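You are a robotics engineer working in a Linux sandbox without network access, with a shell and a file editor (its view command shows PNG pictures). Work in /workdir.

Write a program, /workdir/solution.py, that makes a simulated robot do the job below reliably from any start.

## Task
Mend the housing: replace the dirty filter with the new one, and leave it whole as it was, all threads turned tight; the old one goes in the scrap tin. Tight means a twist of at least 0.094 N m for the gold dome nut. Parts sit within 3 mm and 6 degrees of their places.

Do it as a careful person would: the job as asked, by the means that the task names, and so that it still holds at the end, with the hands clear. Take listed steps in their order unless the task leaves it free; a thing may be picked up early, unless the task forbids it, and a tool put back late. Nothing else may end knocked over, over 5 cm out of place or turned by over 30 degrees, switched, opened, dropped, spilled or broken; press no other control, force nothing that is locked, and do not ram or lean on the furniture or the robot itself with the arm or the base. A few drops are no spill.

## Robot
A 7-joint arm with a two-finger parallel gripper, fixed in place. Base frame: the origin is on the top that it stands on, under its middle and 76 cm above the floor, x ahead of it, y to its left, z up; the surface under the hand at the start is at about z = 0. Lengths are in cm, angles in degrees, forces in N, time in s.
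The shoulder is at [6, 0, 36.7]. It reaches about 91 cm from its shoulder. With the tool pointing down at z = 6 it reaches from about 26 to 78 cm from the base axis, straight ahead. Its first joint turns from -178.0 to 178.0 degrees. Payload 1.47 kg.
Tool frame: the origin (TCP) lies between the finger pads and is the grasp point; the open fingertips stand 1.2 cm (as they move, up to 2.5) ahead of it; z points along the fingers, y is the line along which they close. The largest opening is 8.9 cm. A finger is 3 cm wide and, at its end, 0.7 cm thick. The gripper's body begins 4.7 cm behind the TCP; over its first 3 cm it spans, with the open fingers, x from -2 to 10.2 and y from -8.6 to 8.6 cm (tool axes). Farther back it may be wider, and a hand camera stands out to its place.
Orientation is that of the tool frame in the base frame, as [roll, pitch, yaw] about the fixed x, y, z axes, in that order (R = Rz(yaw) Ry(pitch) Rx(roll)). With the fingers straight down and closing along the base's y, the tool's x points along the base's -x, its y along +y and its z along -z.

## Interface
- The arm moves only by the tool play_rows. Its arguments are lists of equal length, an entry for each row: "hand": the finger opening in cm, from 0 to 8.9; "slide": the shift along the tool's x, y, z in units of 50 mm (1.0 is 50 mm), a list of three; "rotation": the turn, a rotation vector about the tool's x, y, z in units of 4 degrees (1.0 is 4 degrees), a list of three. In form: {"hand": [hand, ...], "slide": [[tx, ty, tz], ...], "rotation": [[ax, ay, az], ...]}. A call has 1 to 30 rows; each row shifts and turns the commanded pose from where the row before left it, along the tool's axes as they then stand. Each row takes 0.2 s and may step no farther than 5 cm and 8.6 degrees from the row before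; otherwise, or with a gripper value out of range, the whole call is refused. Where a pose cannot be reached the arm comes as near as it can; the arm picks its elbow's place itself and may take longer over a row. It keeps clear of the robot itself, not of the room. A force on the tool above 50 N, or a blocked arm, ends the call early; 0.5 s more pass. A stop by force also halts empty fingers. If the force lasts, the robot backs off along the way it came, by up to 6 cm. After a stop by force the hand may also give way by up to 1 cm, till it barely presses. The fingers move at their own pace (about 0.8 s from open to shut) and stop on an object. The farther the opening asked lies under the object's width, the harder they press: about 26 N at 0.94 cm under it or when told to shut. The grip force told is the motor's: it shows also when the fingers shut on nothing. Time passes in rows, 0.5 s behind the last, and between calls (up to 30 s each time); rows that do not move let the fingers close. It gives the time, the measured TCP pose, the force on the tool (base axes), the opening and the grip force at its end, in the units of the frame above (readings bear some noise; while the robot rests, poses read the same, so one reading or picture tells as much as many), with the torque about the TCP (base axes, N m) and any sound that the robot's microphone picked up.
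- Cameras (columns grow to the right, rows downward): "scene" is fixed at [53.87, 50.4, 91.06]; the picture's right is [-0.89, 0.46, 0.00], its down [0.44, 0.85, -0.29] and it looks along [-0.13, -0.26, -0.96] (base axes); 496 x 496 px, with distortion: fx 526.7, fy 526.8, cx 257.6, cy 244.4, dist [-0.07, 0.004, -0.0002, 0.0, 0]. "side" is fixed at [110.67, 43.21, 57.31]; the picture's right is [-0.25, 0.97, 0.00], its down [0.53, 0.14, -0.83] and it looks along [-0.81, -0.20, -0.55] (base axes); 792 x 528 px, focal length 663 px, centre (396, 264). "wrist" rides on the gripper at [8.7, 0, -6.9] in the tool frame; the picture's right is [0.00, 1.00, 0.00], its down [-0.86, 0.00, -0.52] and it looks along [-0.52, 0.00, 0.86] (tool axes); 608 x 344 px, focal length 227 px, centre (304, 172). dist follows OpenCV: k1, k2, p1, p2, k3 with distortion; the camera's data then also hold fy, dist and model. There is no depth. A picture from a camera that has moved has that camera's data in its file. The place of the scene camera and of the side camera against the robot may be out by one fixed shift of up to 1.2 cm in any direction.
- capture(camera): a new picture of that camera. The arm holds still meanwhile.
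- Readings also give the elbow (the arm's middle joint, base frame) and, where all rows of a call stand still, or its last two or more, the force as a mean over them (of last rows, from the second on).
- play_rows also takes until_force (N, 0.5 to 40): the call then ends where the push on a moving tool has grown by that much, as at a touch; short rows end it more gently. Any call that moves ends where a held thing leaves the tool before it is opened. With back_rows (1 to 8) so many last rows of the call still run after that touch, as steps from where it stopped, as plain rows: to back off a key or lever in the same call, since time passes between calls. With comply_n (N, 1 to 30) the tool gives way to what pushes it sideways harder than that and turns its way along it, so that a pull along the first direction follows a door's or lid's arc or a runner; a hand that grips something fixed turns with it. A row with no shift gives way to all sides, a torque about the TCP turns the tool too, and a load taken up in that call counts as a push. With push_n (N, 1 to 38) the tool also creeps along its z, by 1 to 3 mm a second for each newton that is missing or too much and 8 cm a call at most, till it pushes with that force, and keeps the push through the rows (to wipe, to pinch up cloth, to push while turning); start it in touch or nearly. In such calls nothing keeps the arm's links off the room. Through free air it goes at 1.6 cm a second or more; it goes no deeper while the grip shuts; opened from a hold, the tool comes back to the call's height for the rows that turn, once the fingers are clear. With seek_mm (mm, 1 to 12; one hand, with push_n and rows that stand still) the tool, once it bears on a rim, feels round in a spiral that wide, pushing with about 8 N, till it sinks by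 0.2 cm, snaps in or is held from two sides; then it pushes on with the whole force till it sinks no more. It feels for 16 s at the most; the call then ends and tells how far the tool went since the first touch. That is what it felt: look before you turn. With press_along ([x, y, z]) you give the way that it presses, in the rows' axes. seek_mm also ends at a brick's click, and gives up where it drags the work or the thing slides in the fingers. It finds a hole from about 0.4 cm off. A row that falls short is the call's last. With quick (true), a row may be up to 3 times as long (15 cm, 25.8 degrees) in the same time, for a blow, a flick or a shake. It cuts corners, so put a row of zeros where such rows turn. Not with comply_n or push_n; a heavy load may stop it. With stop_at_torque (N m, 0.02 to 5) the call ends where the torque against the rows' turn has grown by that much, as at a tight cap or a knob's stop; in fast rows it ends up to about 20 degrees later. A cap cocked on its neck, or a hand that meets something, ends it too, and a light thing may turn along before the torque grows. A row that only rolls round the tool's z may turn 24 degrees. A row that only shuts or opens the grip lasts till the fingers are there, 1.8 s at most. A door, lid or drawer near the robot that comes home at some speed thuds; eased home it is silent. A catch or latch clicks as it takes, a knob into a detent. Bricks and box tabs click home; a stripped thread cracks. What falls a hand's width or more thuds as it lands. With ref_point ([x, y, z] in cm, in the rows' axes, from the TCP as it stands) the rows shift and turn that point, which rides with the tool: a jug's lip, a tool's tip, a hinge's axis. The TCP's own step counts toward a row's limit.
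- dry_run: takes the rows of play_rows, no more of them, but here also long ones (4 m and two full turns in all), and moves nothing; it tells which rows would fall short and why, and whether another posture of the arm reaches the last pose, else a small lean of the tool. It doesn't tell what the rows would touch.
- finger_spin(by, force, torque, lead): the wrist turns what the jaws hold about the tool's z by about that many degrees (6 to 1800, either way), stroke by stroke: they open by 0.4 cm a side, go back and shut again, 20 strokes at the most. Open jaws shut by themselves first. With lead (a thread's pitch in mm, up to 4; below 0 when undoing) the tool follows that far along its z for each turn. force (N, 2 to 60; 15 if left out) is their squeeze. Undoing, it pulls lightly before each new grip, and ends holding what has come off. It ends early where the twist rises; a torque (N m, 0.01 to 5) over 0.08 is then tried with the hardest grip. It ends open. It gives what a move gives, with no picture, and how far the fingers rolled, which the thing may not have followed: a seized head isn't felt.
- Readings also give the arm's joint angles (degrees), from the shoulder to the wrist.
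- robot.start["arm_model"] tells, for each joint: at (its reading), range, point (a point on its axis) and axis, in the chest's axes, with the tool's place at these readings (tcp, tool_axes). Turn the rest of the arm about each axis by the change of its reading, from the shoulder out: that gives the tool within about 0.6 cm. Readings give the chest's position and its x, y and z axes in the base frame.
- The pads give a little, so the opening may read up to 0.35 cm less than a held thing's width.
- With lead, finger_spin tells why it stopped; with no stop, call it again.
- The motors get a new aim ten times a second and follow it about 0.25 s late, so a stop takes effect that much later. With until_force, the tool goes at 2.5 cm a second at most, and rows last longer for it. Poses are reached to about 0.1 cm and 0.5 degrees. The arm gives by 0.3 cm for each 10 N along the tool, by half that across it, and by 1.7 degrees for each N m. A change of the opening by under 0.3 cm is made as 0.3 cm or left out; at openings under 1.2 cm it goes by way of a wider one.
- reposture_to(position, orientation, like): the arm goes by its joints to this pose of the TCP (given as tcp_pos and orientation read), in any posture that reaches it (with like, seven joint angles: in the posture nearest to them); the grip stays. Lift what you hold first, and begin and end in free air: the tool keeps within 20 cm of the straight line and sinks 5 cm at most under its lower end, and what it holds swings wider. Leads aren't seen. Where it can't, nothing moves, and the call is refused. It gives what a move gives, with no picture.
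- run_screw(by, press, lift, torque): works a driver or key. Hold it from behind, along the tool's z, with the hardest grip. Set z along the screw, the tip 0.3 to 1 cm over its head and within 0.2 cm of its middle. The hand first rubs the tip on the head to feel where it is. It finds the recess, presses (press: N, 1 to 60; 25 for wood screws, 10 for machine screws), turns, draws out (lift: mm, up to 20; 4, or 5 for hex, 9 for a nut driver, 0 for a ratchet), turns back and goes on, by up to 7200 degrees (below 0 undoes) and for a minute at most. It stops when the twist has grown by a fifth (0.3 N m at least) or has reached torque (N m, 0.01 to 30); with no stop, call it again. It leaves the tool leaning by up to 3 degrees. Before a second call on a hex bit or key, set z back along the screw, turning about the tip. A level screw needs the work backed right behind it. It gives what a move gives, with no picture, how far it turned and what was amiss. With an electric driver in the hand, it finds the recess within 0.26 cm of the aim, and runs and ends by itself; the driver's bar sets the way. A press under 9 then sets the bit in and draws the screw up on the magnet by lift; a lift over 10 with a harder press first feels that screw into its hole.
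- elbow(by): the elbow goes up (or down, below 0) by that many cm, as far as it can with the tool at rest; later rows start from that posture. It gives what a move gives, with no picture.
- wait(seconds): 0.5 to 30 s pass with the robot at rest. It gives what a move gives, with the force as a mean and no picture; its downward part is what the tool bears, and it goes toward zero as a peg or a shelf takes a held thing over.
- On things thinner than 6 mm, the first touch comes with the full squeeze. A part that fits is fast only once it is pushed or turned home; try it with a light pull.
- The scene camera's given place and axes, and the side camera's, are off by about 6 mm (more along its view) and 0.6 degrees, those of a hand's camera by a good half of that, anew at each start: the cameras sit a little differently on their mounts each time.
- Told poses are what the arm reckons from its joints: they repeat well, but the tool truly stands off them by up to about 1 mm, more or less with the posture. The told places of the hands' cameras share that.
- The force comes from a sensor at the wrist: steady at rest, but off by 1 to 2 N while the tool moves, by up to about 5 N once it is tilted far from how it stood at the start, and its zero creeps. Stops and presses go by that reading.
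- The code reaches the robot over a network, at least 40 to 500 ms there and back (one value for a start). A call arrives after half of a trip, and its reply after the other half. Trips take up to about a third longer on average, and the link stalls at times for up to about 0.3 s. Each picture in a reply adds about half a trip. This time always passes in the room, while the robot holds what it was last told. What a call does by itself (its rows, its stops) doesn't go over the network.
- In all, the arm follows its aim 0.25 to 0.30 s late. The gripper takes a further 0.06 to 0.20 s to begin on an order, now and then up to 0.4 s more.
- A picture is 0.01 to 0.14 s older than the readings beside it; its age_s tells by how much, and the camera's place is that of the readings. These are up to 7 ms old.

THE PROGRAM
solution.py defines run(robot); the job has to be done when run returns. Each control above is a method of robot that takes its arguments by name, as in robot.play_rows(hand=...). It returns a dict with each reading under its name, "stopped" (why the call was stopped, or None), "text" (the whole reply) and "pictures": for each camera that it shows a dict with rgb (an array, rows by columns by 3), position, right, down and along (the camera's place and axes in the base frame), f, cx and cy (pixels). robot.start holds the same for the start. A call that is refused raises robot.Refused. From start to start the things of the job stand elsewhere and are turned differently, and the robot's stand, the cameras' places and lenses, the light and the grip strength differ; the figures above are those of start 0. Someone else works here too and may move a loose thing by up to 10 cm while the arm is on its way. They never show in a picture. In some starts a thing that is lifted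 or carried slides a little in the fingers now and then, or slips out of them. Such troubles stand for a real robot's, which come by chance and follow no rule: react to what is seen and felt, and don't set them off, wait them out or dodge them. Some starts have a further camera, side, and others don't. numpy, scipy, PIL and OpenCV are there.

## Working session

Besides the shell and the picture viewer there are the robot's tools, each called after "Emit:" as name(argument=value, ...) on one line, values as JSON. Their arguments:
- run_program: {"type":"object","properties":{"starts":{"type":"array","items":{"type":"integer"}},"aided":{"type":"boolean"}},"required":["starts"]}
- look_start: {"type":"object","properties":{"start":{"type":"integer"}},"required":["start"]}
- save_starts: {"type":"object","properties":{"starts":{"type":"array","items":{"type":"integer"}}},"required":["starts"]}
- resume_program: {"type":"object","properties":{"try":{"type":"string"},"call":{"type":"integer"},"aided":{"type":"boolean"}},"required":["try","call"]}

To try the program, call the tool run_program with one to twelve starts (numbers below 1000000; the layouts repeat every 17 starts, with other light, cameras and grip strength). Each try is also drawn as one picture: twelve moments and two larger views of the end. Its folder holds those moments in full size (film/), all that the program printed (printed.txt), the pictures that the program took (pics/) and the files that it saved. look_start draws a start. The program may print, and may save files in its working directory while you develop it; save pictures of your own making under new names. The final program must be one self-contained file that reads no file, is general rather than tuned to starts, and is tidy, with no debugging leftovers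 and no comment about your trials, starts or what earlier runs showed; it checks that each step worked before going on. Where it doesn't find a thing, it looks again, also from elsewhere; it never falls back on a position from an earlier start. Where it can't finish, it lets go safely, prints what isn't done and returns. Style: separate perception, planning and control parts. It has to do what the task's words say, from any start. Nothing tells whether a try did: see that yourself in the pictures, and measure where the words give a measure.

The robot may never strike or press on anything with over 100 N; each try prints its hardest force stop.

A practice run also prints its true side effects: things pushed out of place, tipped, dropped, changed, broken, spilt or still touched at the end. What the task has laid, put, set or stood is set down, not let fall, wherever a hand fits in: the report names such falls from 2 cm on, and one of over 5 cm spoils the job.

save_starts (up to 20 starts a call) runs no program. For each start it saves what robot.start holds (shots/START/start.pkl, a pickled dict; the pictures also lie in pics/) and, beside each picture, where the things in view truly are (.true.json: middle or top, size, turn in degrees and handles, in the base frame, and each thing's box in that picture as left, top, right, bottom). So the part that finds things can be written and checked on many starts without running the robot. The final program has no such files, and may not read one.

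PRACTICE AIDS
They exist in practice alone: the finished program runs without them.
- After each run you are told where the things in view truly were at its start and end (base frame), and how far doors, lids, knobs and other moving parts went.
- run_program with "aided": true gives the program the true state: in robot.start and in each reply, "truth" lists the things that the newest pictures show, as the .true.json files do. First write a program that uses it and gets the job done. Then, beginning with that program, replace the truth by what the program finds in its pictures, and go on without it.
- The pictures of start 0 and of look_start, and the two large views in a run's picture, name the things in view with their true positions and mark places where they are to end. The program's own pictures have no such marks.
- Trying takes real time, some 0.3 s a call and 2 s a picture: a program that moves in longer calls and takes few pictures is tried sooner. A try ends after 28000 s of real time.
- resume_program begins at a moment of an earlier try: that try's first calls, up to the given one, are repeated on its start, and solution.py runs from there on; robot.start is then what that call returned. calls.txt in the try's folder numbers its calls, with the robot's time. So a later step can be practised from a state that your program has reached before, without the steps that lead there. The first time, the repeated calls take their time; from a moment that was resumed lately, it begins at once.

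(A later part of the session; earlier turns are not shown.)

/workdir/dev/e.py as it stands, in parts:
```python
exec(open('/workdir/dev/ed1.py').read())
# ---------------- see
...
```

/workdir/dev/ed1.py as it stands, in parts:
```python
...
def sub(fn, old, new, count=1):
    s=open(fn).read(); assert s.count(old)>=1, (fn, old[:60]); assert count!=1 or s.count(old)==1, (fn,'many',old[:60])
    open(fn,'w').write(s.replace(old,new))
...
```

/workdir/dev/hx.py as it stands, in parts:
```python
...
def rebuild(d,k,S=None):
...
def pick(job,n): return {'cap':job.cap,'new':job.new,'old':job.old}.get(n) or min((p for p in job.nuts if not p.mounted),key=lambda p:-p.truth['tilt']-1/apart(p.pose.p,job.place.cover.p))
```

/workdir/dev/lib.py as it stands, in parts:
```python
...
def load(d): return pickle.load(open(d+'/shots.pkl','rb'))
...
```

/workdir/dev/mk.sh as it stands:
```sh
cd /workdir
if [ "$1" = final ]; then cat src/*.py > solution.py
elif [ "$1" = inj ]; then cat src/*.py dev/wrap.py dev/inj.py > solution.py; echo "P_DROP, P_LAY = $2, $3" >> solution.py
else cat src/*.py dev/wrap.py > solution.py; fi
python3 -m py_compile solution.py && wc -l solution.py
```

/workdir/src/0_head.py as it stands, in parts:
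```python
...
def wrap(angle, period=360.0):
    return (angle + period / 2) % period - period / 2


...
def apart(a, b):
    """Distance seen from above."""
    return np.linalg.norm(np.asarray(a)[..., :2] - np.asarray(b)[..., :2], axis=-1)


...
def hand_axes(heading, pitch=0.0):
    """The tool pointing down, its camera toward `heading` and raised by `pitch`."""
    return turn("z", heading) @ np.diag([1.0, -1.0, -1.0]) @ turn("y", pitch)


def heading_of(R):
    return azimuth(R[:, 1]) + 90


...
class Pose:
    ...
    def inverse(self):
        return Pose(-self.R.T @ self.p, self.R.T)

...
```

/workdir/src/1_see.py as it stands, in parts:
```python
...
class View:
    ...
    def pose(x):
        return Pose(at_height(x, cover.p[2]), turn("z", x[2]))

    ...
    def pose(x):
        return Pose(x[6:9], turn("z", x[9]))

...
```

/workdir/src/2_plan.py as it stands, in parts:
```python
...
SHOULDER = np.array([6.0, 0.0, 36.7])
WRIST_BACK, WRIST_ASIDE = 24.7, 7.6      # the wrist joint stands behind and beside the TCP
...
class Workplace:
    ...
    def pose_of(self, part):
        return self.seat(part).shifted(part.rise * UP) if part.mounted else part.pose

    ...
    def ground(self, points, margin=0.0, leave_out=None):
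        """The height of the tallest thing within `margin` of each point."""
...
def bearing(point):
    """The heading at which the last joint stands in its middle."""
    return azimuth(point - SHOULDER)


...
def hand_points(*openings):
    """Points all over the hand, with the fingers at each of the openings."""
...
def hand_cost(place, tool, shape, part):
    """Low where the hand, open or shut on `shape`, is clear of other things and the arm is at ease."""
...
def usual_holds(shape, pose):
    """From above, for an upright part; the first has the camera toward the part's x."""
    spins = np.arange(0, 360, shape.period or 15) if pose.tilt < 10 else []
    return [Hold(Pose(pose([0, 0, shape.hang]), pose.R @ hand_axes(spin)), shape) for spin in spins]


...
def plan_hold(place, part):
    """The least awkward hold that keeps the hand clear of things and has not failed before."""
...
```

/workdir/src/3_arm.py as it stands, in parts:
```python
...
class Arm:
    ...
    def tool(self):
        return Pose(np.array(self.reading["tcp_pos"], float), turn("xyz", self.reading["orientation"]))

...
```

```bash
cd /workdir && sed -n 331,600p src/4_job.py
```

```text
    # ---- Taking and putting

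    def take(self, part):
        """Grip a part and lift it a little; True if it is in the usual hold."""
        arm, place, eyes, shape = self.arm, self.place, self.eyes, part.shape
        if part.mounted and shape is NUT:
            self.unscrew(part)
            return True
        hold = plan_hold(place, part)
        part.tried.append(hold.tool)
        before = hold.tool @ Pose(-4 * UP)
        arm.set_fingers(hold.shape.opening)
        arm.travel(Pose(at_height(before.p, max(place.level(CLEAR_Z + 0.1 * (180 - before.tilt)), before.p[2] + 1)),
                        before.R))
        if part.mounted:
            eyes.update_cover()
        else:
            arm.approach(before)
            if hold.usual:
                part.pose = eyes.see(shape, part.pose, eyes.look())
        pose = place.pose_of(part)
        if hold.usual:
            hold = max(usual_holds(shape, pose), key=lambda other: np.trace(other.tool.R.T @ before.R))
        self.reach_round(hold.tool)
        if hold.usual and shape is NUT:
            self.grip_flats()
        else:
            arm.grip(hold.shape)
        self.held = arm.tool.inverse() @ pose
        self.held.p[1] = 0.0        # the fingers centre it
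        if hold.usual and shape is not CAP:
            self.held.R = hand_axes(0)
        part.mounted, part.pose = False, None
        arm.move_z(arm.aim.p[2] + 0.8, step=0.3)
        part.tried.clear()
        return hold.usual

    def reach_round(self, tool):
        arm = self.arm
        arm.settle(tool @ Pose(-3 * UP))
        arm.approach(tool, step=0.5)

    def carry(self, part, tool):
        """Carry the held part, low and slowly and with the hand level, till it is over the tool's pose."""
        arm, place, held = self.arm, self.place, self.held
        route = plan_route(place, part, held, arm.aim.p, tool.p)
        arm.rise(max(route[0, 2], turning_height(place, part, held, arm.aim)), CARRY_STEP)
        if arm.aim.tilt < 174:
            arm.move(Pose(arm.aim.p, hand_axes(arm.heading)))
        route[-1, 2] = max(route[-1, 2], turning_height(place, part, held, tool) + 0.5)
        end = Pose(route[-1], hand_axes(heading_of(tool.R)))
        arm.follow(route, leaned(end, end.p).R, CARRY_STEP)

    def set_down(self, tool):
        """Lower the held part till it bears; returns how far over the tool's pose that is."""
        arm = self.arm
        arm.settle(Pose(at_height(tool.p, arm.aim.p[2]), tool.R), CARRY_STEP)
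        if not arm.move_z(tool.p[2] - 1.5, step=0.25, touch=3):
            raise Lost(f"the {arm.load.name} found nothing to rest on")
        return arm.tool.p[2] - tool.p[2]

    def withdraw(self):
        """Open the fingers a little and draw them back and up, out of all things."""
        arm = self.arm
        arm.set_fingers(arm.load.opening if arm.load else max(arm.opening, min(8.9, arm.width + 1.3)))
        if arm.aim.p[2] < self.place.level(CLEAR_Z):
            arm.move(arm.aim @ Pose(-3 * UP), step=1.0)
        arm.rise(self.place.level(CLEAR_Z))

    def let_go(self, part):
        part.pose = self.arm.tool @ self.held
        self.withdraw()

    def park(self, part):
        """Set the held part down on the board, leaving room for the cap."""
        place, arm, reserved = self.place, self.arm, []
        if self.cap.mounted:
            spot = plan_parking(place, self.cap, CAP, Pose(CAP.hang * UP, hand_axes(0)), place.cover.p)
            reserved = [(spot(point), 1.8) for point in ring(3.0, 0, 8)]
        for _ in range(3):
            tool = plan_parking(place, part, arm.load, self.held, arm.aim.p, reserved)
            self.carry(part, tool)
            if self.set_down(tool) < 1.0:
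                break
            reserved.append((tool.p, 4.0))
            arm.rise(arm.aim.p[2] + 1.5, CARRY_STEP)
        self.let_go(part)
        part.pose = resting(part.shape, part.pose, place.level(BOARD_Z))

    def scrap(self, part):
        place, eyes = self.place, self.eyes
        tool = plan_scrapping(place, part.shape, self.held)
        self.carry(part, tool.shifted(2.8 * UP))
        tin = find_tin(eyes.look(), place.cover)
        if tin is None or apart(tin.pose.p, place.tin.pose.p) > 1.5:
            raise Lost("the tin is not where it was")
        if self.set_down(tool) > 1.5:
            raise Lost("something is in the way over the tin")
        self.let_go(part)
        part.pose = resting(part.shape, part.pose, place.level(TIN_FLOOR_Z))
        part.pose = eyes.see(part.shape, part.pose, eyes.look())

    def line_up(self, part, rise):
        """Bring the held part over its seat and measure both; returns the seat."""
        place, shape = self.place, part.shape
        heading = place.cover.yaw + (90 if shape is NUT else 0)
        self.carry(part, plan_insertion(shape, self.held, place.seat(part).shifted(rise * UP), heading))
        self.held = self.eyes.see_held(shape, self.held, self.eyes.update_cover())
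        return place.seat(part)

    def insert(self, part):
        """Lower the new filter into the bore, or the cap over the studs."""
        arm, shape = self.arm, part.shape
        for _ in range(2):
            seat = self.line_up(part, 2.8)
            tool = plan_insertion(shape, self.held, seat, arm.heading)
            if self.set_down(tool) > 0.3:       # it may only have brushed a side
                arm.move_z(tool.p[2] - 1.0, step=0.25, touch=7)
            if arm.tool.p[2] > tool.p[2] + 0.5:
                arm.feel_in()
            if arm.tool.p[2] < tool.p[2] + 0.6:
                part.mounted = True
                self.withdraw()
                return
        raise Lost(f"the {shape.name} does not go home")

    # ---- The nuts

    def grip_flats(self):
        """Grip an upright nut; if it is met by its corners, grip it again half a side on."""
        arm = self.arm
        arm.grip(NUT)
        if arm.width > NUT.width + 0.15:
            arm.set_fingers(NUT.opening)
            arm.roll(-30 * np.sign(arm.heading - bearing(arm.aim.p)))
            arm.grip(NUT)

    def held_by_thread(self, slack):
        """Pull lightly on the gripped nut. `slack` is the upward force with free fingers."""
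        arm, z = self.arm, self.arm.aim.p[2]
        for lift in (0.27, 0.42, 0.57, 0.72):
            arm.move_z(z + lift)
            if slack - arm.push > 2.0:
                arm.move_z(z + 0.05)
                return True
        return False

    def stroke(self, way):
        """The whole sides of the nut by which the hand can turn that way (1 undoes)."""
        return 60 * round((bearing(self.arm.aim.p) + way * HALF_STROKE - self.arm.heading) / 60)

    def swing_back(self, nut, way):
        """Let go of the nut on its stud and turn the hand that way, ready for the next stroke."""
        arm = self.arm
        arm.set_fingers(NUT.opening)
        arm.roll(self.stroke(way))
        arm.move(Pose(self.place.pose_of(nut).p + NUT.hang * UP, hand_axes(arm.heading)))

    def unscrew(self, nut):
        """Turn a nut off its stud, stroke by stroke, and end holding it."""
        arm, place = self.arm, self.place
        arm.set_fingers(NUT.opening)
        arm.travel(self.eyes.station(nut.seat.p[0], 0, CLEAR_Z, 0, 0))
        view = self.eyes.update_cover()
        flats = self.eyes.see(NUT, place.pose_of(nut), view).yaw
        first = bearing(place.seat(nut).p) - HALF_STROKE
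        self.reach_round(Pose(place.pose_of(nut).p + NUT.hang * UP, hand_axes(first + wrap(flats - first, 60))))
        for _ in range(20):
            slack = arm.push
            self.grip_flats()
            angle = self.stroke(1)
            arm.roll(angle)
            nut.rise = min(nut.rise + THREAD_PITCH * angle / 360, NUT_TRAVEL + 0.1)
            if not self.held_by_thread(slack):
                self.held = Pose(NUT.hang * UP, hand_axes(0))
                nut.mounted, nut.pose = False, None
                return
            self.swing_back(nut, -1)
        raise Trouble("the nut does not come off")

    def screw_on(self, nut):
        """Start the held nut on its stud, run it down and tighten it."""
        arm, twists = self.arm, []
        self.start_thread(nut)
        nut.mounted, nut.rise = True, NUT_TRAVEL
        for count in range(20):
            nut.rise = max(nut.rise - 0.16, 0.08)
            self.swing_back(nut, 1)
            if count % 4 == 0:
                idle = arm.lasting_twist()
            self.grip_flats()
            if twist := self.run_down(idle):
                twists.append(twist)
                if twist > 1.1 * TIGHT or len(twists) == 3:
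                    break
        if not twists:
            raise Trouble("the nut does not come to its seat")
        nut.rise, nut.twist = 0.0, max(twists)
        print(f"The nut is tightened with {nut.twist:.3f} N m.")
        arm.set_fingers(NUT.opening)
        arm.rise(self.place.level(CLEAR_Z))

    def start_thread(self, nut):
        arm = self.arm
        for _ in range(2):
            on_tip = self.line_up(nut, NUT_TRAVEL + 0.2).shifted(NUT_TRAVEL * UP)
            slack = arm.push
            if abs(self.set_down(plan_insertion(NUT, self.held, on_tip, bearing(on_tip.p) + HALF_STROKE))) < 0.6:
                arm.roll(-2 * HALF_STROKE, step=8, about=at_height(self.held.p, 0))
                if slack - arm.push > 2.5 or self.held_by_thread(slack):
                    return
        raise Lost("the nut does not catch the thread")

    def run_down(self, idle):
        """Turn the gripped nut on by a stroke; returns the twist if it has come tight, else 0."""
        arm = self.arm
        end = arm.heading + self.stroke(-1)
        while arm.heading > end + 1:
            if arm.roll(end - arm.heading, step=12, stop_at_torque=0.05) and (twist := self.tighten(idle)):
                return twist
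        return 0.0

    def tighten(self, idle):
        """Turn on in small steps till the twist is firm or the nut's corners begin to part the
        fingers; returns the highest twist that lasted, or 0 if the nut still runs freely."""
        arm, twists, best = self.arm, [0.0, 0.0], 0.0
        for count in range(30):
            arm.roll(-2 if twists[-1] > TIGHT else -4)
            twists.append(arm.lasting_twist() - idle)
            best = max(best, np.mean(twists[-3:]))
            if best > FIRM or arm.width > NUT.width + 0.095 or (count > 3 and best < 0.04):
                break
        if best < 0.06:
            return 0.0
        for _ in range(3):      # what the fingers cannot give steadily, they give in short tugs
            if best < AMPLE:
                tugs = []
                for _ in range(3):
                    arm.roll(7)
                    arm.roll(-7)
                    tugs.append(arm.lasting_twist() - idle)
                best = max(best, np.mean(tugs))
        return best


def run(robot):
    job = Job(robot)
    steps = job.steps()
    for index, (_, step) in enumerate(steps):
        try:
            step()
        except (Trouble, Lost, robot.Refused) as reason:
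            job.back_off()
            print(f"Stopped, as {reason}. Not done: " + "; ".join(name for name, _ in steps[index:]) + ".")
            return
    print("Done: the new filter is in, the nuts are tight and the dirty filter is in the tin.")
```

```bash
cd /workdir && cat src/1_see.py
```

```text
# ======================================================================================
# Perception
# ======================================================================================

class View:
    """A picture and its camera; `mount` corrects the camera's told pose, `gains` its colours."""

    def __init__(self, picture, mount=np.zeros(6), gains=np.ones(3)):
        self.picture = picture
        self.rgb = (picture["rgb"] * gains).astype(np.float32)
        red, green, blue = np.moveaxis(self.rgb, 2, 0)
        light = (red + green + blue) / 3
        # Lightness, goldness (about nil on wood) and redness, for the light around each pixel.
        self.colour = np.dstack([light, 2.5 * (0.73 * green - blue), 1.5 * (red - green)])
        self.colour /= cv2.GaussianBlur(light, (0, 0), 8)[..., None] + 20
        self.remount(mount)

    def remount(self, mount):
        axes = np.array([self.picture[k] for k in ("right", "down", "along")], float).T
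        told = Pose(np.array(self.picture["position"], float), Rotation.from_matrix(axes).as_matrix())
        self.camera = told @ Pose(mount[:3], Rotation.from_rotvec(mount[3:]).as_matrix())

    def project(self, points):
        pic = self.picture
        local = (points - self.camera.p) @ self.camera.R
        depth = np.maximum(local[..., 2], 1e-3)
        x, y = local[..., 0] / depth, local[..., 1] / depth
        if pic.get("dist") is not None:
            k1, k2, p1, p2, k3 = pic["dist"]
            r2 = np.minimum(x * x + y * y, 1.5)
            gain = 1 + r2 * (k1 + r2 * (k2 + r2 * k3))
            x, y = (x * gain + 2 * p1 * x * y + p2 * (r2 + 2 * x * x),
                    y * gain + 2 * p2 * x * y + p1 * (r2 + 2 * y * y))
        return np.stack([pic["cx"] - 0.5 + pic["f"] * x,
                         pic["cy"] - 0.5 + pic.get("fy", pic["f"]) * y], -1)

    def shows(self, points, margin=0):
        pixels = self.project(points)
        size = np.array(self.rgb.shape[1::-1])
        return np.all((pixels >= margin) & (pixels <= size - 1 - margin), -1)

    def sample(self, points, image):
        return read_pixels(image, self.project(points))


def read_pixels(image, pixels):
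    pixels = np.clip(pixels, -10, 10000).astype(np.float32)
    return cv2.remap(image, pixels[..., 0], pixels[..., 1], cv2.INTER_LINEAR,
                     borderMode=cv2.BORDER_REPLICATE)


# ---- The cover, by its bolt bosses ---------------------------------------------------

def boss_likeness(view, grid, step):
    """How much each point of a level grid looks like the middle of a boss."""
    r = np.linalg.norm(level_grid(np.zeros(3), 0.88, step), axis=-1)
    soft = max(0.08, 1.5 * step)
    template = (np.clip((r - BOSS_HOLE) / soft + 0.5, 0, 1)
                * np.clip((BOSS_RADIUS - r) / soft + 0.5, 0, 1))
    mask = (r < 0.84).astype(np.float32)
    template = ((template - template[mask > 0].mean()) * mask).astype(np.float32)
    grey = view.sample(grid, view.rgb.mean(2))
    mean = cv2.filter2D(grey, -1, mask / mask.sum())
    variance = cv2.filter2D(grey * grey, -1, mask / mask.sum()) - mean * mean
    likeness = cv2.filter2D(grey, -1, template / np.linalg.norm(template))
    return likeness / np.sqrt((np.maximum(variance, 0) + 36) * mask.sum()) * view.shows(grid, 3)


def search_cover(view, centre, half):
    """The best place for the pattern of bosses in a square, as (score, pose)."""
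    grid = level_grid(centre, half, 0.1)
    likeness = np.maximum(boss_likeness(view, grid, 0.1), 0)
    likeness = cv2.blur(cv2.dilate(likeness, np.ones((5, 5))), (3, 3))[::2, ::2]
    grid, pad, size = grid[::2, ::2], 60, len(likeness)
    padded = np.pad(likeness, pad)
    middle = np.array([8.0, 0, 0])
    best = (0.0, None)
    for yaw in np.arange(-180, 180, 1.5):
        R = turn("z", yaw)
        shifts = np.rint((BOSSES - middle) @ R.T / 0.2).astype(int) + pad
        total = sum(padded[j:j + size, i:i + size] for i, j, _ in shifts) / len(BOSSES)
        if total.max() > best[0]:
            cell = np.unravel_index(total.argmax(), total.shape)
            best = (float(total.max()), Pose(grid[cell] - R @ middle, R))
    return best


def sight_bosses(view, cover, reach):
    """(boss, pixel) for each boss that shows within `reach` of where it is expected."""
    step, rim, sightings = 0.04, 22, []
    for boss in BOSSES:
        if not view.shows(cover(boss), 12):
            continue
        grid = level_grid(cover(boss), reach + rim * step, step)
        likeness = boss_likeness(view, grid, step)[rim:-rim, rim:-rim]
        j, i = np.unravel_index(likeness.argmax(), likeness.shape)
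        if likeness[j, i] < 0.62 or min(i, j) == 0 or max(i, j) == len(likeness) - 1:
            continue
        fine = [0.5 * (a - c) / (a - 2 * b + c - 1e-9)
                for a, b, c in (likeness[j, i - 1:i + 2], likeness[j - 1:j + 2, i])]
        sightings.append((boss, view.project(grid[j + rim, i + rim] + step * np.r_[fine, 0])))
    return sightings


def track_cover(view, cover, reach=0.7):
    """The cover's pose from one calibrated view, or None if too few bosses agree."""
    sightings = sight_bosses(view, cover, reach)
    if len(sightings) < 3:
        return None
    bosses, pixels = map(np.array, zip(*sightings))

    def pose(x):
        return Pose(at_height(x, cover.p[2]), turn("z", x[2]))

    fit = least_squares(lambda x: (view.project(pose(x)(bosses)) - pixels).ravel(),
                        [*cover.p[:2], cover.yaw], loss="soft_l1", f_scale=0.3)
    agreeing = np.linalg.norm(fit.fun.reshape(-1, 2), axis=1) < 1.0
    return pose(fit.x) if agreeing.sum() >= 3 else None


def calibrate(views, cover):
    """The hand camera's mount and the cover's pose that explain all views, or None."""
    def pose(x):
        return Pose(x[6:9], turn("z", x[9]))

    def misses(x, sightings):
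        rows = []
        for view, seen in zip(views, sightings):
            view.remount(x[:6])
            rows += [view.project(pose(x)(boss)) - pixel for boss, pixel in seen]
        return np.concatenate(rows + [x[:3] * 0.3, x[3:6] * 15])

    x = np.r_[np.zeros(6), cover.p, cover.yaw]
    for reach in (1.3, 0.6, 0.3):
        sightings = [sight_bosses(view, pose(x), reach) for view in views]
        if sum(map(len, sightings)) < 2.5 * len(views):
            return None
        x = least_squares(misses, x, args=(sightings,), loss="soft_l1", f_scale=0.3).x
        misses(x, sightings)
    confirmed = sum(len(seen) >= 2 for seen in sightings)
    return (x[:6], pose(x)) if confirmed >= len(views) - 1 else None


def colour_gains(view, cover):
    """What takes the colour cast out of the camera's pictures, judged by the cover's grey dome."""
    dome = cover(np.vstack([ring(radius, 2.7, x=10.6) for radius in (1.5, 2.5, 3.5)]))
    seen = np.median(view.sample(dome[None], view.rgb)[0], axis=0) + 1
    return DOME_TINT * seen[1] / seen


# ---- Loose parts, by their edges -----------------------------------------------------

def visible_edges(shape, pose, view):
    """Points on the part's edges in its own frame: places, tangents, and which are outline."""
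    flat = [view.project(pose(solid)).astype(np.float32) for solid in shape.solids]
    hulls = [cv2.convexHull(f, returnPoints=False).ravel() for f in flat]
    places, tangents = [], []
    for k, (solid, hull) in enumerate(zip(shape.solids, hulls)):
        corners = solid[np.r_[hull, hull[0]]]
        run = np.r_[0, np.cumsum(np.linalg.norm(np.diff(flat[k][np.r_[hull, hull[0]]], axis=0), axis=1))]
        count = int(np.clip(run[-1] / 3, 30, 80))
        for s in (np.arange(count) + 0.5) * run[-1] / count:
            i = min(np.searchsorted(run, s) - 1, len(hull) - 1)
            side = corners[i + 1] - corners[i]
            place = corners[i] + side * (s - run[i]) / (run[i + 1] - run[i] + 1e-9)
            pixel = tuple(map(float, view.project(pose(place))))
            if all(cv2.pointPolygonTest(flat[m][hulls[m]], pixel, False) < 0
                   for m in range(len(flat)) if m != k):
                places.append(place)
                tangents.append(side / np.linalg.norm(side))
    outline = len(places)
    eye = pose.inverse()(view.camera.p)
    for x, z, radius in shape.circles:
        if (eye[2] - z) * np.sign(z) > 0.15 * np.linalg.norm(eye):
            places += list(ring(radius, z, 20, x))
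            tangents += list(ring(1, 0, 20, phase=90))
    return np.array(places), np.array(tangents), np.arange(len(places)) < outline


def edge_support(shape, edges, view, image, span, places, rotations):
    """For each of many poses, how well the picture's edges follow the part's (0 to 1)."""
    points, tangents, outline = edges
    world = points @ rotations.transpose(0, 2, 1) + places[:, None]
    pixels = view.project(world)
    along = view.project(world + 0.05 * tangents @ rotations.transpose(0, 2, 1)) - pixels
    along *= span / (np.linalg.norm(along, axis=-1, keepdims=True) + 1e-9)
    outward = np.stack([along[..., 1], -along[..., 0]], -1)
    step = read_pixels(image, pixels - outward) - read_pixels(image, pixels + outward)
    drift = read_pixels(image, pixels - along) - read_pixels(image, pixels + along)
    strength = np.linalg.norm(step, axis=-1) - np.linalg.norm(drift, axis=-1)
    if shape.colour == "gold":
        strength = np.where(outline, step[..., 1] + 0.3 * strength, strength)
    return np.mean(strength / (np.abs(strength) + 0.3), axis=1)


def fit_part(shape, views, guess, shift, twist, frame=np.eye(3), rounds=12):
    """Refine a part's pose till its edges lie on those in the pictures: (support, pose).

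    `shift` and `twist` tell how far off the guess may be along and about the axes of `frame`.
    """
    random = np.random.default_rng(0)
    spread = np.r_[shift, np.radians(twist)]
    free = spread > 0
    mean, scatter = np.zeros(free.sum()), np.eye(free.sum())

    def poses(samples):
        offsets = np.zeros((len(samples), 6))
        offsets[:, free] = samples * spread[free]
        return (guess.p + offsets[:, :3] @ frame.T,
                Rotation.from_rotvec(offsets[:, 3:] @ frame.T).as_matrix() @ guess.R)

    def best_pose():
        places, rotations = poses(mean[None])
        return Pose(places[0], rotations[0])

    for index in range(rounds):
        if index % 3 == 0:
            blur, span = (1.6, 2.2) if index == 0 else (0.7, 1.1)
            looks = [(visible_edges(shape, best_pose(), view), view,
                      cv2.GaussianBlur(view.colour, (0, 0), blur), span) for view in views]
        samples = random.multivariate_normal(mean, scatter, 100 * free.sum())
        support = np.mean([edge_support(shape, *look, *poses(samples)) for look in looks], axis=0)
        elite = samples[np.argsort(0.004 * (samples ** 2).sum(1) - support)[:len(samples) // 12]]
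        mean, scatter = elite.mean(0), 0.25 * scatter + np.cov(elite.T)
    support = np.mean([edge_support(shape, *look, *poses(mean[None])) for look in looks])
    return float(support), best_pose()


def has_colour(shape, rgb):
    red, green, blue = np.moveaxis(rgb + 2, -1, 0)
    if shape.colour == "gold":
        return (blue < 0.62 * green) & (green > 0.6 * red)
    if shape.colour == "grey":
        return (blue > 0.8 * red) & (green > 65)
    return (green < 85) & (red < 1.7 * green) & (red > green)


def colour_share(shape, view, points):
    """The share of the points at which the picture has the part's colour."""
    return float(has_colour(shape, view.sample(points[None], view.rgb)).mean())


def lying(heading):
    """A part on its side, with its top end toward `heading`."""
    return turn("yz", [90, heading])


def resting(shape, pose, floor):
    """A part's pose once it has come to rest at that height, on an end or on its side."""
    if shape is CAP or abs(pose.R[2, 2]) > 0.7:
        over = 180 if shape is CAP and pose.tilt > 90 else 0
        return Pose(at_height(pose.p, floor + shape.height / 2), turn("xz", [over, pose.yaw]))
    return Pose(at_height(pose.p, floor + shape.width / 2), lying(azimuth(pose.R[:, 2])))


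def other_ways(shape, pose, floor):
    """Poses in which a part at about this place might have been mistaken for this one."""
    if shape is NUT:
        return [resting(shape, Pose(pose.p, R), floor) for R in [np.eye(3), *map(lying, range(0, 360, 40))]]
    return [Pose(pose.p + 0.5 * UP, turn("zyz", [-heading, 30, heading]) @ pose.R) for heading in range(0, 360, 60)]


def search_part(shape, view, centre, half, ground, keep=4):
    """The likeliest poses of a part that rests on `ground(points)` near `centre`."""
    step = 0.15 if shape is NUT else 0.3
    ways = [(turn("z", yaw), shape.height / 2) for yaw in np.arange(0, shape.period or 1, 15)]
    if shape is not CAP:
        ways += [(lying(heading), shape.width / 2) for heading in range(0, 360, 20)]
    floor = level_grid(centre, half, step)
    floor[..., 2] = ground(floor)
    coloured = has_colour(shape, cv2.GaussianBlur(view.rgb, (0, 0), 1.0)).astype(np.float32)
    image = cv2.GaussianBlur(view.colour, (0, 0), 1.4)
    found = []
    for R, height in ways:
        grid = floor + height * UP
        share = cv2.blur(view.sample(grid, coloured), (int(0.7 * shape.width / step) | 1,) * 2)
        places = grid[(share > 0.55) & view.shows(grid, 5)]
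        tiles = np.floor(places[:, 0] / 8) * 1000 + np.floor(places[:, 1] / 8)
        for tile in np.unique(tiles):
            batch = places[tiles == tile]
            edges = [e[::2] for e in visible_edges(shape, Pose(batch.mean(0), R), view)]
            support = edge_support(shape, edges, view, image, 2.0, batch, R[None])
            found += [(support[i], Pose(batch[i], R)) for i in np.argsort(-support)[:30]]
    chosen = []
    for _, pose in sorted(found, key=lambda entry: -entry[0]):
        if not any(apart(pose.p, other.p) < shape.width and pose.R[:, 2] @ other.R[:, 2] > 0.5
                   for other in chosen):
            chosen.append(pose)
            if len(chosen) == keep:
                break
    return chosen


def fit_loose_part(shape, views, guess, ground):
    """(support, pose) of a part seen from several sides; one that rests flat is put flat."""
    support, pose = fit_part(shape, views, guess, (0.4, 0.4, 0.6), (9, 9, 10))
    flat = resting(shape, pose, ground(pose.p))
    gap, likeness = abs(flat.p[2] - pose.p[2]), abs(flat.R[:, 2] @ pose.R[:, 2])
    if gap < 0.6 and likeness > 0.93:
        flat_support, flat = fit_part(shape, views, flat, (0.3, 0.3, 0), (0, 0, 8))
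        if flat_support > support - 0.05 or (gap < 0.25 and likeness > 0.995):
            return max(support, flat_support), flat
    return support, pose


def right_side_of_cap(views, pose):
    """The cap's pose, or that pose turned over, by whether the face in view has the recess."""
    def facing(view):
        eye = pose.inverse()(view.camera.p)
        return eye[2] / np.linalg.norm(eye)

    view, over = max(views, key=lambda view: abs(facing(view))), Pose(np.zeros(3), turn("x", 180))
    face = pose if facing(view) > 0 else pose @ over
    rings = face([ring(radius, 0.82, 48) for radius in CAP_RECESS + np.linspace(-0.27, 0.27, 7)])
    light = view.sample(rings, view.rgb.mean(2))
    contrast = np.median(np.abs(light[2:] - light[:-2]).max(0)) / np.median(light)
    return face @ over if contrast > 0.12 else face


def locate_part(shape, views, guesses, ground, is_free):
    """(support, pose) of the best fit from any of the guesses to a place that `is_free`."""
    def best_fit(guesses):
        fits = [fit_loose_part(shape, views, guess, ground) for guess in guesses]
        return max((fit for fit in fits if is_free(fit[1].p)), key=lambda fit: fit[0], default=(0.0, None))

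    support, pose = best_fit(guesses)
    if pose and support < 0.55:
        rival = best_fit(other_ways(shape, pose, ground(pose.p)))
        if rival[0] > support + 0.03:
            support, pose = rival
    return support, right_side_of_cap(views, pose) if pose and shape is CAP else pose


def filter_in_bore(shape, view, seat):
    """Whether the top of that filter shows where it stands out of the bore."""
    top = replace(shape, solids=[np.vstack([ring(1.85, 1.6, 48), ring(1.85, 2.0, 48)])])
    support, pose = fit_part(top, [view], seat, (0.2, 0.2, 0), (0, 0, 0))
    return support > 0.25 and colour_share(shape, view, pose(ring(1.35, 2.0))) > 0.6


# ---- The board and the tin, by their colours -----------------------------------------

def largest_slab(mask, grid, yaw):
    """The rectangle round the biggest patch of a mask, its x nearest to `yaw`; or None."""
    mask = cv2.morphologyEx(mask.astype(np.uint8), cv2.MORPH_OPEN, np.ones((3, 3)))
    count, labels, stats, _ = cv2.connectedComponentsWithStats(mask)
    if count < 2:
        return None
    points = grid[labels == 1 + stats[1:, cv2.CC_STAT_AREA].argmax()]
    R = turn("z", yaw + wrap(cv2.minAreaRect(points[:, :2].astype(np.float32))[2] - yaw, 90))
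    low, high = (points @ R).min(0), (points @ R).max(0)
    return Slab(Pose(R @ (low + high) / 2, R), (high - low)[:2] / 2)


def find_tin(view, cover):
    """The rim of the red tin, or None."""
    grid = level_grid(cover([8, 0, TIN_RIM_Z]), 40, 0.2)
    red, green, _ = np.moveaxis(view.sample(grid, view.rgb), -1, 0)
    tin = largest_slab((red > 1.7 * green + 8) & view.shows(grid), grid, cover.yaw)
    return tin if tin and 4 < tin.half.min() and tin.half.max() < 7 else None


def find_board(view, cover):
    """The top of the wooden board that the cover lies on, or None."""
    middle = cover([4, 0, BOARD_Z])
    grid = level_grid(middle, 38, 0.25)
    rgb = view.sample(grid, cv2.GaussianBlur(view.rgb, (0, 0), 1.0)) + 2
    warmth = np.log(rgb[..., 0] / rgb[..., 2])
    wooden = (warmth > 0.3) & (rgb[..., 1] > 0.65 * rgb[..., 0]) & view.shows(grid)
    near = wooden & (apart(grid, middle) < 14)
    if near.sum() < 200:
        return None
    wooden &= warmth > np.median(warmth[near]) - 0.11
    wooden &= rgb[..., 1] > 0.68 * np.median(rgb[near][:, 1])
    board = largest_slab(wooden, grid, cover.yaw)
    return board if board and np.abs(board.half - BOARD_HALF).max() < 2.5 else None
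```

```bash
cd /workdir && cat dev/hx.py dev/t26.py dev/ed1.py dev/inj.py dev/wrap.py; cat dev/lg.sh dev/ev.sh
```

```text
# offline harness: a Job whose workplace is rebuilt from a logged picture
exec(open('/workdir/dev/lib.py').read())
import re
class _Rb:
    start=dict(width=8.9,tcp_pos=[40,0,30],orientation=[180,0,180]); Refused=Exception
def rebuild(d,k,S=None):
    S=S or load(d); job=Job(_Rb()); pl=job.place; m=S[-1]['mount']
    L=open(d+'/log.txt').read(); pre=L[:L.index(f' PIC {k} ')]
    cs=re.findall(r'cover \(array\(\[(.*?)\]\), (\S+)\)',L); c0=Pose(np.array(cs[0][0].split(','),float),turn('z',float(cs[0][1])))
    c=(re.findall(r'cover \(array\(\[(.*?)\]\), (\S+)\)',pre) or cs)[-1]; pl.cover=Pose(np.array(c[0].split(','),float),turn('z',float(c[1])))
    g=colour_gains(View(S[0]['pictures']['wrist'],m),c0); job.eyes.mount,job.eyes.gains=m,g
    V=[View(s['pictures']['wrist'],m,g) for s in S[:2]]
    pl.board=find_board(V[0],c0) or find_board(V[1],c0); pl.tin=find_tin(V[0],c0) or find_tin(V[1],c0); pl.mat=Slab(c0@Pose(MAT_MIDDLE),MAT_HALF)
    T={}
    for s in S[:k+2]:
        for n in ('nut','cap','new filter','dirty filter'):
            t=[t for t in tru(s,n)]
            if len(t)==(2 if n=='nut' else 1): T[n]=t
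    for part,t in [(job.cap,T['cap'][0]),(job.new,T['new filter'][0]),(job.old,T.get('dirty filter',[None])[0])]+list(zip(job.nuts,sorted(T['nut'],key=lambda t:t['centre'][0]))):
        part.truth=t
        if t is None: continue
        p=np.array(t['centre'],float); part.mounted=np.linalg.norm(p-pl.seat(part).p)<0.5 and t['tilt']<5; part.pose=None if part.mounted else Pose(p,turn('z',t['yaw']))
    if job.nuts[1].truth['centre'][2]<7 and job.nuts[0].truth['centre'][2]>7 and not job.nuts[0].mounted:
        a,b=job.nuts; a.pose,b.pose,a.truth,b.truth=b.pose,None,b.truth,a.truth; b.mounted=True
    return job,S,lambda i:View(S[i]['pictures']['wrist'],m,g)
CASES=[('026_start%d'%r,k,n) for r,k,n in [(138,32,'cap'),(149,19,'cap'),(141,30,'new'),(141,19,'cap'),(141,35,'cap'),(120,16,'cap'),(137,48,'cap'),(144,33,'cap'),(147,23,'new'),(147,18,'old'),(137,21,'old'),(137,30,'new'),(143,12,'nut'),(140,12,'nut'),(115,14,'nut'),(149,14,'nut'),(144,12,'nut'),(141,14,'nut'),(137,14,'nut'),(149,37,'new'),(138,27,'new')]]
def pick(job,n): return {'cap':job.cap,'new':job.new,'old':job.old}.get(n) or min((p for p in job.nuts if not p.mounted),key=lambda p:-p.truth['tilt']-1/apart(p.pose.p,job.place.cover.p))
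exec(open('/workdir/dev/hx.py').read())
import time,sys,os
from multiprocessing import Pool
def ang(R):
    h=heading_of(R); e=Rotation.from_matrix(hand_axes(h).T@R).as_euler('XYZ',degrees=True); return f"h{wrap(h):.0f} roll{e[0]:.0f} pitch{e[1]:.0f}"
def one(c):
    d,k,n=c; job,S,V=rebuild('runs/'+d,k); part=pick(job,n); t=part.truth; pl=job.place
    fn=f'/tmp/id_{d}_{k}.pkl'
    if os.path.exists(fn): p,R,part.mounted=pickle.load(open(fn,'rb')); part.pose=p is not None and Pose(p,R) or None
    else:
        near=at_height(np.mean([s['tcp']['tcp_pos'] for s in S[k:k+2]],0),2.7); job.eyes.identify(part,[V(k),V(k+1)],near,13)
        pickle.dump((part.pose and part.pose.p,part.pose and part.pose.R,part.mounted),open(fn,'wb'))
    if part.pose is None: return f'{d[-3:]}/{k} -'
    t0=time.time(); h=plan_hold(pl,part); t1=time.time(); held=h.tool.inverse()@part.pose
    txt=f"{d[-3:]}/{k} {n} {t['centre']} t{t['tilt']}: awk{h.awkwardness:.0f} cost{hand_cost(pl,h.tool,h.shape,part):.0f} w{h.shape.width} {ang(h.tool.R)} held{held.p.round(1)} {t1-t0:.0f}s"
    if not h.usual:
        part.pose=None; rel=plan_release(part.shape,held); tool=plan_parking(pl,part,h.shape,held,h.tool.p)
        txt+=f" up{turning_height(pl,part,held,h.tool)-h.tool.p[2]:.1f} -> {rel[0]:.0f} {rel[1]} at {tool.p.round(1)} {ang(tool.R)} c{hand_cost(pl,tool,h.shape,part):.0f} {time.time()-t1:.0f}s"
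    return txt
for r in Pool(2).map(one,CASES): print(r)
import re
def sub(fn, old, new, count=1):
    s=open(fn).read(); assert s.count(old)>=1, (fn, old[:60]); assert count!=1 or s.count(old)==1, (fn,'many',old[:60])
    open(fn,'w').write(s.replace(old,new))
def cut(fn, start, end, new):
    s=open(fn).read(); i=s.index(start); j=s.index(end,i) if end else len(s)
    open(fn,'w').write(s[:i]+new+s[j:])
H,S,P,A,J=['/workdir/src/'+n for n in ('0_head.py','1_see.py','2_plan.py','3_arm.py','4_job.py')]

# ---- development fault injection ----
_carry0 = Job.carry; _INJ = {'seen': set()}
def _carry(self, part, tool):
    arm, place = self.arm, self.place
    if 'rng' not in _INJ: _INJ['rng'] = np.random.default_rng(int(arm.robot.start['pictures']['wrist']['rgb'].sum()))
    rng = _INJ['rng']; names = [f.function for f in _in.stack(0)]
    step = next(n for n in names if n in ('remove', 'discard', 'fit', 'fasten'))
    key = (id(part), step)
    if key in _INJ['seen'] or 'recover' in names or 'stand_up' in names: return _carry0(self, part, tool)
    _INJ['seen'].add(key); u = rng.random()
    if u > P_DROP: return _carry0(self, part, tool)
    if part.shape is not CAP and rng.random() < P_LAY:
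        t = plan_parking(place, part, self.held, place.cover([rng.uniform(-18, 5), rng.uniform(-8, 8), 0]), 62)
        _carry0(self, part, t.shifted(2.5 * UP)); arm.move(t.shifted(0.6 * UP), 0.9); print('INJ lay', step, part.shape.name, t.p.round(1))
        arm.set_fingers(part.shape.opening); arm.move(arm.aim @ Pose(-4 * UP)); arm.move(Pose(arm.aim.p + 3 * UP, hand_axes(arm.heading)))
    else:
        route = plan_route(place, part, self.held, arm.aim.p, tool.p)
        arm.rise(route[0, 2], CARRY_STEP); route[-1, 2] = max(route[-1, 2], tool.p[2] + 0.5)
        w = 0.3 + np.maximum(route[:, 2] - route[:, 2].min(), 0) / 3
        k = rng.choice(len(route), p=w / w.sum()) + 1
        arm.follow(route[:k], arm.aim.R, CARRY_STEP); print('INJ drop', step, part.shape.name, route[k - 1].round(1))
        arm.set_fingers(part.shape.opening)
    _say('INJ', step, part.shape.name)
    arm.set_fingers(max(0, part.shape.width - 1.3)); arm.load = part.shape; arm.check_load()
    raise Lost('injected')
Job.carry = _carry


# ---- development logger ----
import pickle as _pk, inspect as _in, traceback as _tb
_LOG = open('log.txt', 'w'); _SH = []
def _say(*a): print(*a, file=_LOG, flush=True)
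def _who(): return '>'.join(f.function for f in _in.stack(0)[2:9][::-1] if f.function not in ('<lambda>', 'run', '_run0', 'play', '<module>', 'g','call','_run_code','_run_module_as_main'))[-44:]
class _R:
    def __init__(s, r): s.r = r; s.start = r.start; s.Refused = r.Refused; s.n = 0; s.last = r.start
    def __getattr__(s, k):
        def call(**kw):
            rep = getattr(s.r, k)(**kw); s.n += 1
            if k == 'capture':
                rep['tcp'] = s.last; rep['tag'] = _who(); rep['mount'] = _JOB[0].eyes.mount.copy(); _SH.append(rep)
                _say(s.n, 'PIC', len(_SH) - 1, _who(), ' ; '.join(f"{t['name'].split()[-1] if 'filter' not in t['name'][-6:] else t['name'][:3]} {t['centre']} y{t['yaw']:.0f} t{t['tilt']}" for t in rep.get('truth') or [] if any(n in t['name'] for n in ('nut', 'cap', 'new', 'dirty', 'side cover'))))
            else:
                s.last = rep
                ex = ' | '.join(l for l in rep['text'].split('\n') if l.split(':')[0] not in ('t','tcp_pos','orientation','wrist_force','ft_torque','width','grasp_force','joint angles','elbow','chest position','chest axes','mean force') and 'joints allow' not in l)
                _say(s.n, k[:4], _who(), rep['t'], rep['tcp_pos'], rep['orientation'], 'F', rep['wrist_force'], 'T', rep['ft_torque'][2], 'w', rep['width'], f"g{rep['grasp_force']:.0f}", 'J', [round(j) for j in rep['joint angles']], ex[:200])
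            return rep
        return call
_JOB = []
_init0 = Job.__init__
def _init(s, r): _init0(s, r); _JOB.append(s)
Job.__init__ = _init
_fit0 = fit_part
def fit_part(shape, views, guess, *a, **k):
    r = _fit0(shape, views, guess, *a, **k); _say('   fit', shape.name, len(views), round(r[0], 2), r[1].p.round(2), 'y', round(r[1].yaw, 1), 't', round(r[1].tilt, 1), 'from', guess.p.round(2)); return r
_tc0 = track_cover
def track_cover(*a, **k):
    r = _tc0(*a, **k); _say('   cover', r and (r.p.round(2), round(r.yaw, 2))); return r
_run0 = run
def run(robot):
    try: _run0(_R(robot))
    except Exception: print(_tb.format_exc())
    _pk.dump(_SH, open('shots.pkl', 'wb')); j = _JOB[0]; _say('mount', j.eyes.mount.round(3))
# usage: lg.sh run 'sed range' [width]
sed -n "$2" /workdir/runs/$1/log.txt | awk '{ if ($2!="PIC" && $1+0>0) $3=substr($3,length($3)-30); print }' | sed -E 's/\[-?1(79|80)\.[0-9], -?0\.[0-9], /[/; s/the commanded pose.*//; s/ \; cover.*//' | cut -c1-${3:-170}
# usage: ev.sh run [from] [to] [width]: pictures with truth, fits and stops only
grep -n "" /workdir/runs/$1/log.txt | sed -n "${2:-1},${3:-9999}p" | grep "PIC\|fit \|stopped\|out of reach" | sed -E 's/ ; cover.*//; s/; the commanded pose.*//; s/J \[[^]]*\]//; s/ from \[.*//; s/stopped in row/STOP/; s/: the force on the tool changed.*//; s/: the torque grew.*/ torque/; s/\[-?1(79|80)\.[0-9], -?0\.[0-9], /[/; s/(PIC [0-9]+|play) [^ ]*([^ ]{22}) /\1 \2 /' | cut -c1-${4:-190}
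```

```bash
cd /workdir && cat > dev/e2.py <<'EOF'
exec(open('/workdir/dev/ed1.py').read())
sub(J,"""        self.held.p[1] = 0.0        # the fingers centre it
""","""        self.held.p[1] = (hold.tool.inverse() @ pose).p[1]      # the fingers centre what they pinch
""")
EOF
python3 dev/e2.py && cat dev/lib.py | head -30 && cat > dev/t27.py <<'EOF'
exec(open('/workdir/dev/hx.py').read())
def ang(R):
    h=heading_of(R); e=Rotation.from_matrix(hand_axes(h).T@R).as_euler('XYZ',degrees=True); return f"h{wrap(h):.0f} roll{e[0]:.0f} pitch{e[1]:.0f}"
def parts_of(place,tool,shape,part):
    points = tool(hand_points(shape.opening, shape.width))
    heights = place.ground(points, np.array([[0.2], [0.5], [1.5]]), part)
    ov = np.maximum(np.max(heights - points[:, 2], axis=1) + 0.1, 0)
    worst=hand_points(shape.opening, shape.width)[np.argmax(heights[0]-points[:,2])]
    return f"ov{ov.round(1)} at{worst.round(1)} tw{abs(wrap(heading_of(tool.R) - bearing(tool.p))):.0f} cr{apart(tool([0, 0, -WRIST_BACK]), SHOULDER):.0f}"
for d,k,n in [('026_start141',35,'cap'),('026_start143',12,'nut'),('026_start140',12,'nut'),('026_start115',14,'nut'),('026_start144',12,'nut')]:
    job,S,V=rebuild('runs/'+d,k); part=pick(job,n); pl=job.place
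    p,R,part.mounted=pickle.load(open(f'/tmp/id_{d}_{k}.pkl','rb')); part.pose=Pose(p,R)
    print(d,k,n,'cover frame',pl.cover.inverse()(p).round(2),'tilt',round(part.pose.tilt),'axis',(pl.cover.R.T@R[:,2]).round(2),[ (q.shape.name,pl.pose_of(q).p.round(1)) for q in pl.parts if q is not part and pl.pose_of(q) is not None and apart(pl.pose_of(q).p,p)<9])
    hs=sorted(((hand_cost(pl,h.tool,h.shape,part),i,h) for i,h in enumerate(usual_holds(part.shape,part.pose))),key=lambda e:e[0])
    for c,i,h in hs[:2]: print('  usual',round(c),ang(h.tool.R),parts_of(pl,h.tool,h.shape,part))
    h=plan_hold(pl,part); print('  best',round(h.awkwardness),round(hand_cost(pl,h.tool,h.shape,part)),h.shape.width,ang(h.tool.R),parts_of(pl,h.tool,h.shape,part))
EOF
sh dev/mk.sh; python3 dev/t27.py
```

```text
import glob,pickle
for _f in sorted(glob.glob('/workdir/src/*.py')): exec(compile(open(_f).read(),_f,'exec'))
def load(d): return pickle.load(open(d+'/shots.pkl','rb'))
def tru(s,n): return [t for t in s['truth'] if n in t['name']]
def draw(view,shape,pose,w=None,size=300,txt=''):
    P,_,o=visible_edges(shape,pose,view); uv=view.project(pose(P)); c=(uv.max(0)+uv.min(0))/2; w=w or (uv.max(0)-uv.min(0)).max()*0.7
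    z=size/(2*w); M=np.array([[z,0,size/2-z*c[0]],[0,z,size/2-z*c[1]]])
    im=cv2.warpAffine(view.picture['rgb'][:,:,::-1],M,(size,size),flags=cv2.INTER_CUBIC)
    for (u,v),k in zip(uv@M[:,:2].T+M[:,2],o): cv2.circle(im,(int(round(u)),int(round(v))),1,(0,255,0) if k else (0,0,255),-1)
    cv2.putText(im,txt,(3,14),0,0.45,(255,0,255),1); return im
def sheet(ims,cols,fn='/workdir/v/a.png'):
    ims=list(ims)
    while len(ims)%cols: ims.append(np.zeros_like(ims[0]))
    cv2.imwrite(fn,np.vstack([np.hstack(ims[i:i+cols]) for i in range(0,len(ims),cols)]))
1727 solution.py
026_start141 35 cap cover frame [-12.07  -3.88  -0.72] tilt 0 axis [0. 0. 1.] []
  usual 61 h60 roll-0 pitch0 ov[0.8 0.8 0.8] at[ 9.2  7.3 -4.7] tw27 cr27
  usual 125 h-120 roll-0 pitch0 ov[0.5 3.8 3.8] at[10.5 -8.6 -4.7] tw153 cr27
  best 27 2 5.2 h105 roll-0 pitch0 ov[0. 0. 0.] at[ 1.6  8.6 -4.7] tw72 cr27
026_start143 12 nut cover frame [-5.96 -1.33 -0.72] tilt 0 axis [0. 0. 1.] [('cap', array([41.3, 18.8,  6.5])), ('dirty filter', array([41.3, 18.8,  4.9])), ('new filter', array([32.5, 10.4,  3.2]))]
  usual 207 h44 roll-0 pitch0 ov[1.5 6.1 6.9] at[0.8 0.6 2.5] tw13 cr34
  usual 239 h-136 roll-0 pitch0 ov[1.5 6.1 6.9] at[-1.5 -0.6  2.5] tw167 cr34
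  best 30 61 1.3 h-166 roll-0 pitch0 ov[0.1 0.1 6.1] at[-1.5 -0.6  2.5] tw163 cr33
026_start140 12 nut cover frame [-2.98  6.03 -0.52] tilt 0 axis [0. 0. 1.] [('nut', array([44.6, 19.1,  8.2])), ('cap', array([41. , 19.1,  6.6])), ('dirty filter', array([41. , 19.1,  5. ])), ('new filter', array([33. , 25.4,  3.2]))]
  usual 115 h-15 roll-0 pitch0 ov[1.3 1.3 4.9] at[1.5 1.4 2.5] tw53 cr41
  usual 121 h165 roll-0 pitch0 ov[1.3 1.3 4.9] at[-1.5 -1.4  2.5] tw127 cr41
  best 36 61 1.3 h-90 roll-0 pitch65 ov[0.3 1.2 4.1] at[-1.5 -0.6  2.5] tw130 cr59
026_start115 14 nut cover frame [3.55 1.66 0.75] tilt 90 axis [-0.02  1.    0.  ] [('cap', array([41.2, 19.1,  6.6])), ('dirty filter', array([41.2, 19.1,  5. ]))]
  best 45 322 1.3 h-89 roll-45 pitch65 ov[3.6 5.  6.8] at[-1.5  1.3  2.5] tw117 cr65
026_start144 12 nut cover frame [-5.91  2.14 -0.72] tilt 0 axis [0. 0. 1.] [('cap', array([41.2, 19. ,  6.5])), ('dirty filter', array([41.2, 19. ,  4.9]))]
  usual 139 h-38 roll-0 pitch0 ov[1.5 1.5 6.9] at[ 1.5 -0.6  2.5] tw74 cr36
  usual 140 h142 roll-0 pitch0 ov[1.5 1.5 6.9] at[-1.5  0.6  2.5] tw106 cr36
  best 30 34 1.3 h157 roll-0 pitch0 ov[0.1 0.1 6.1] at[-1.5 -0.6  2.5] tw120 cr36
```

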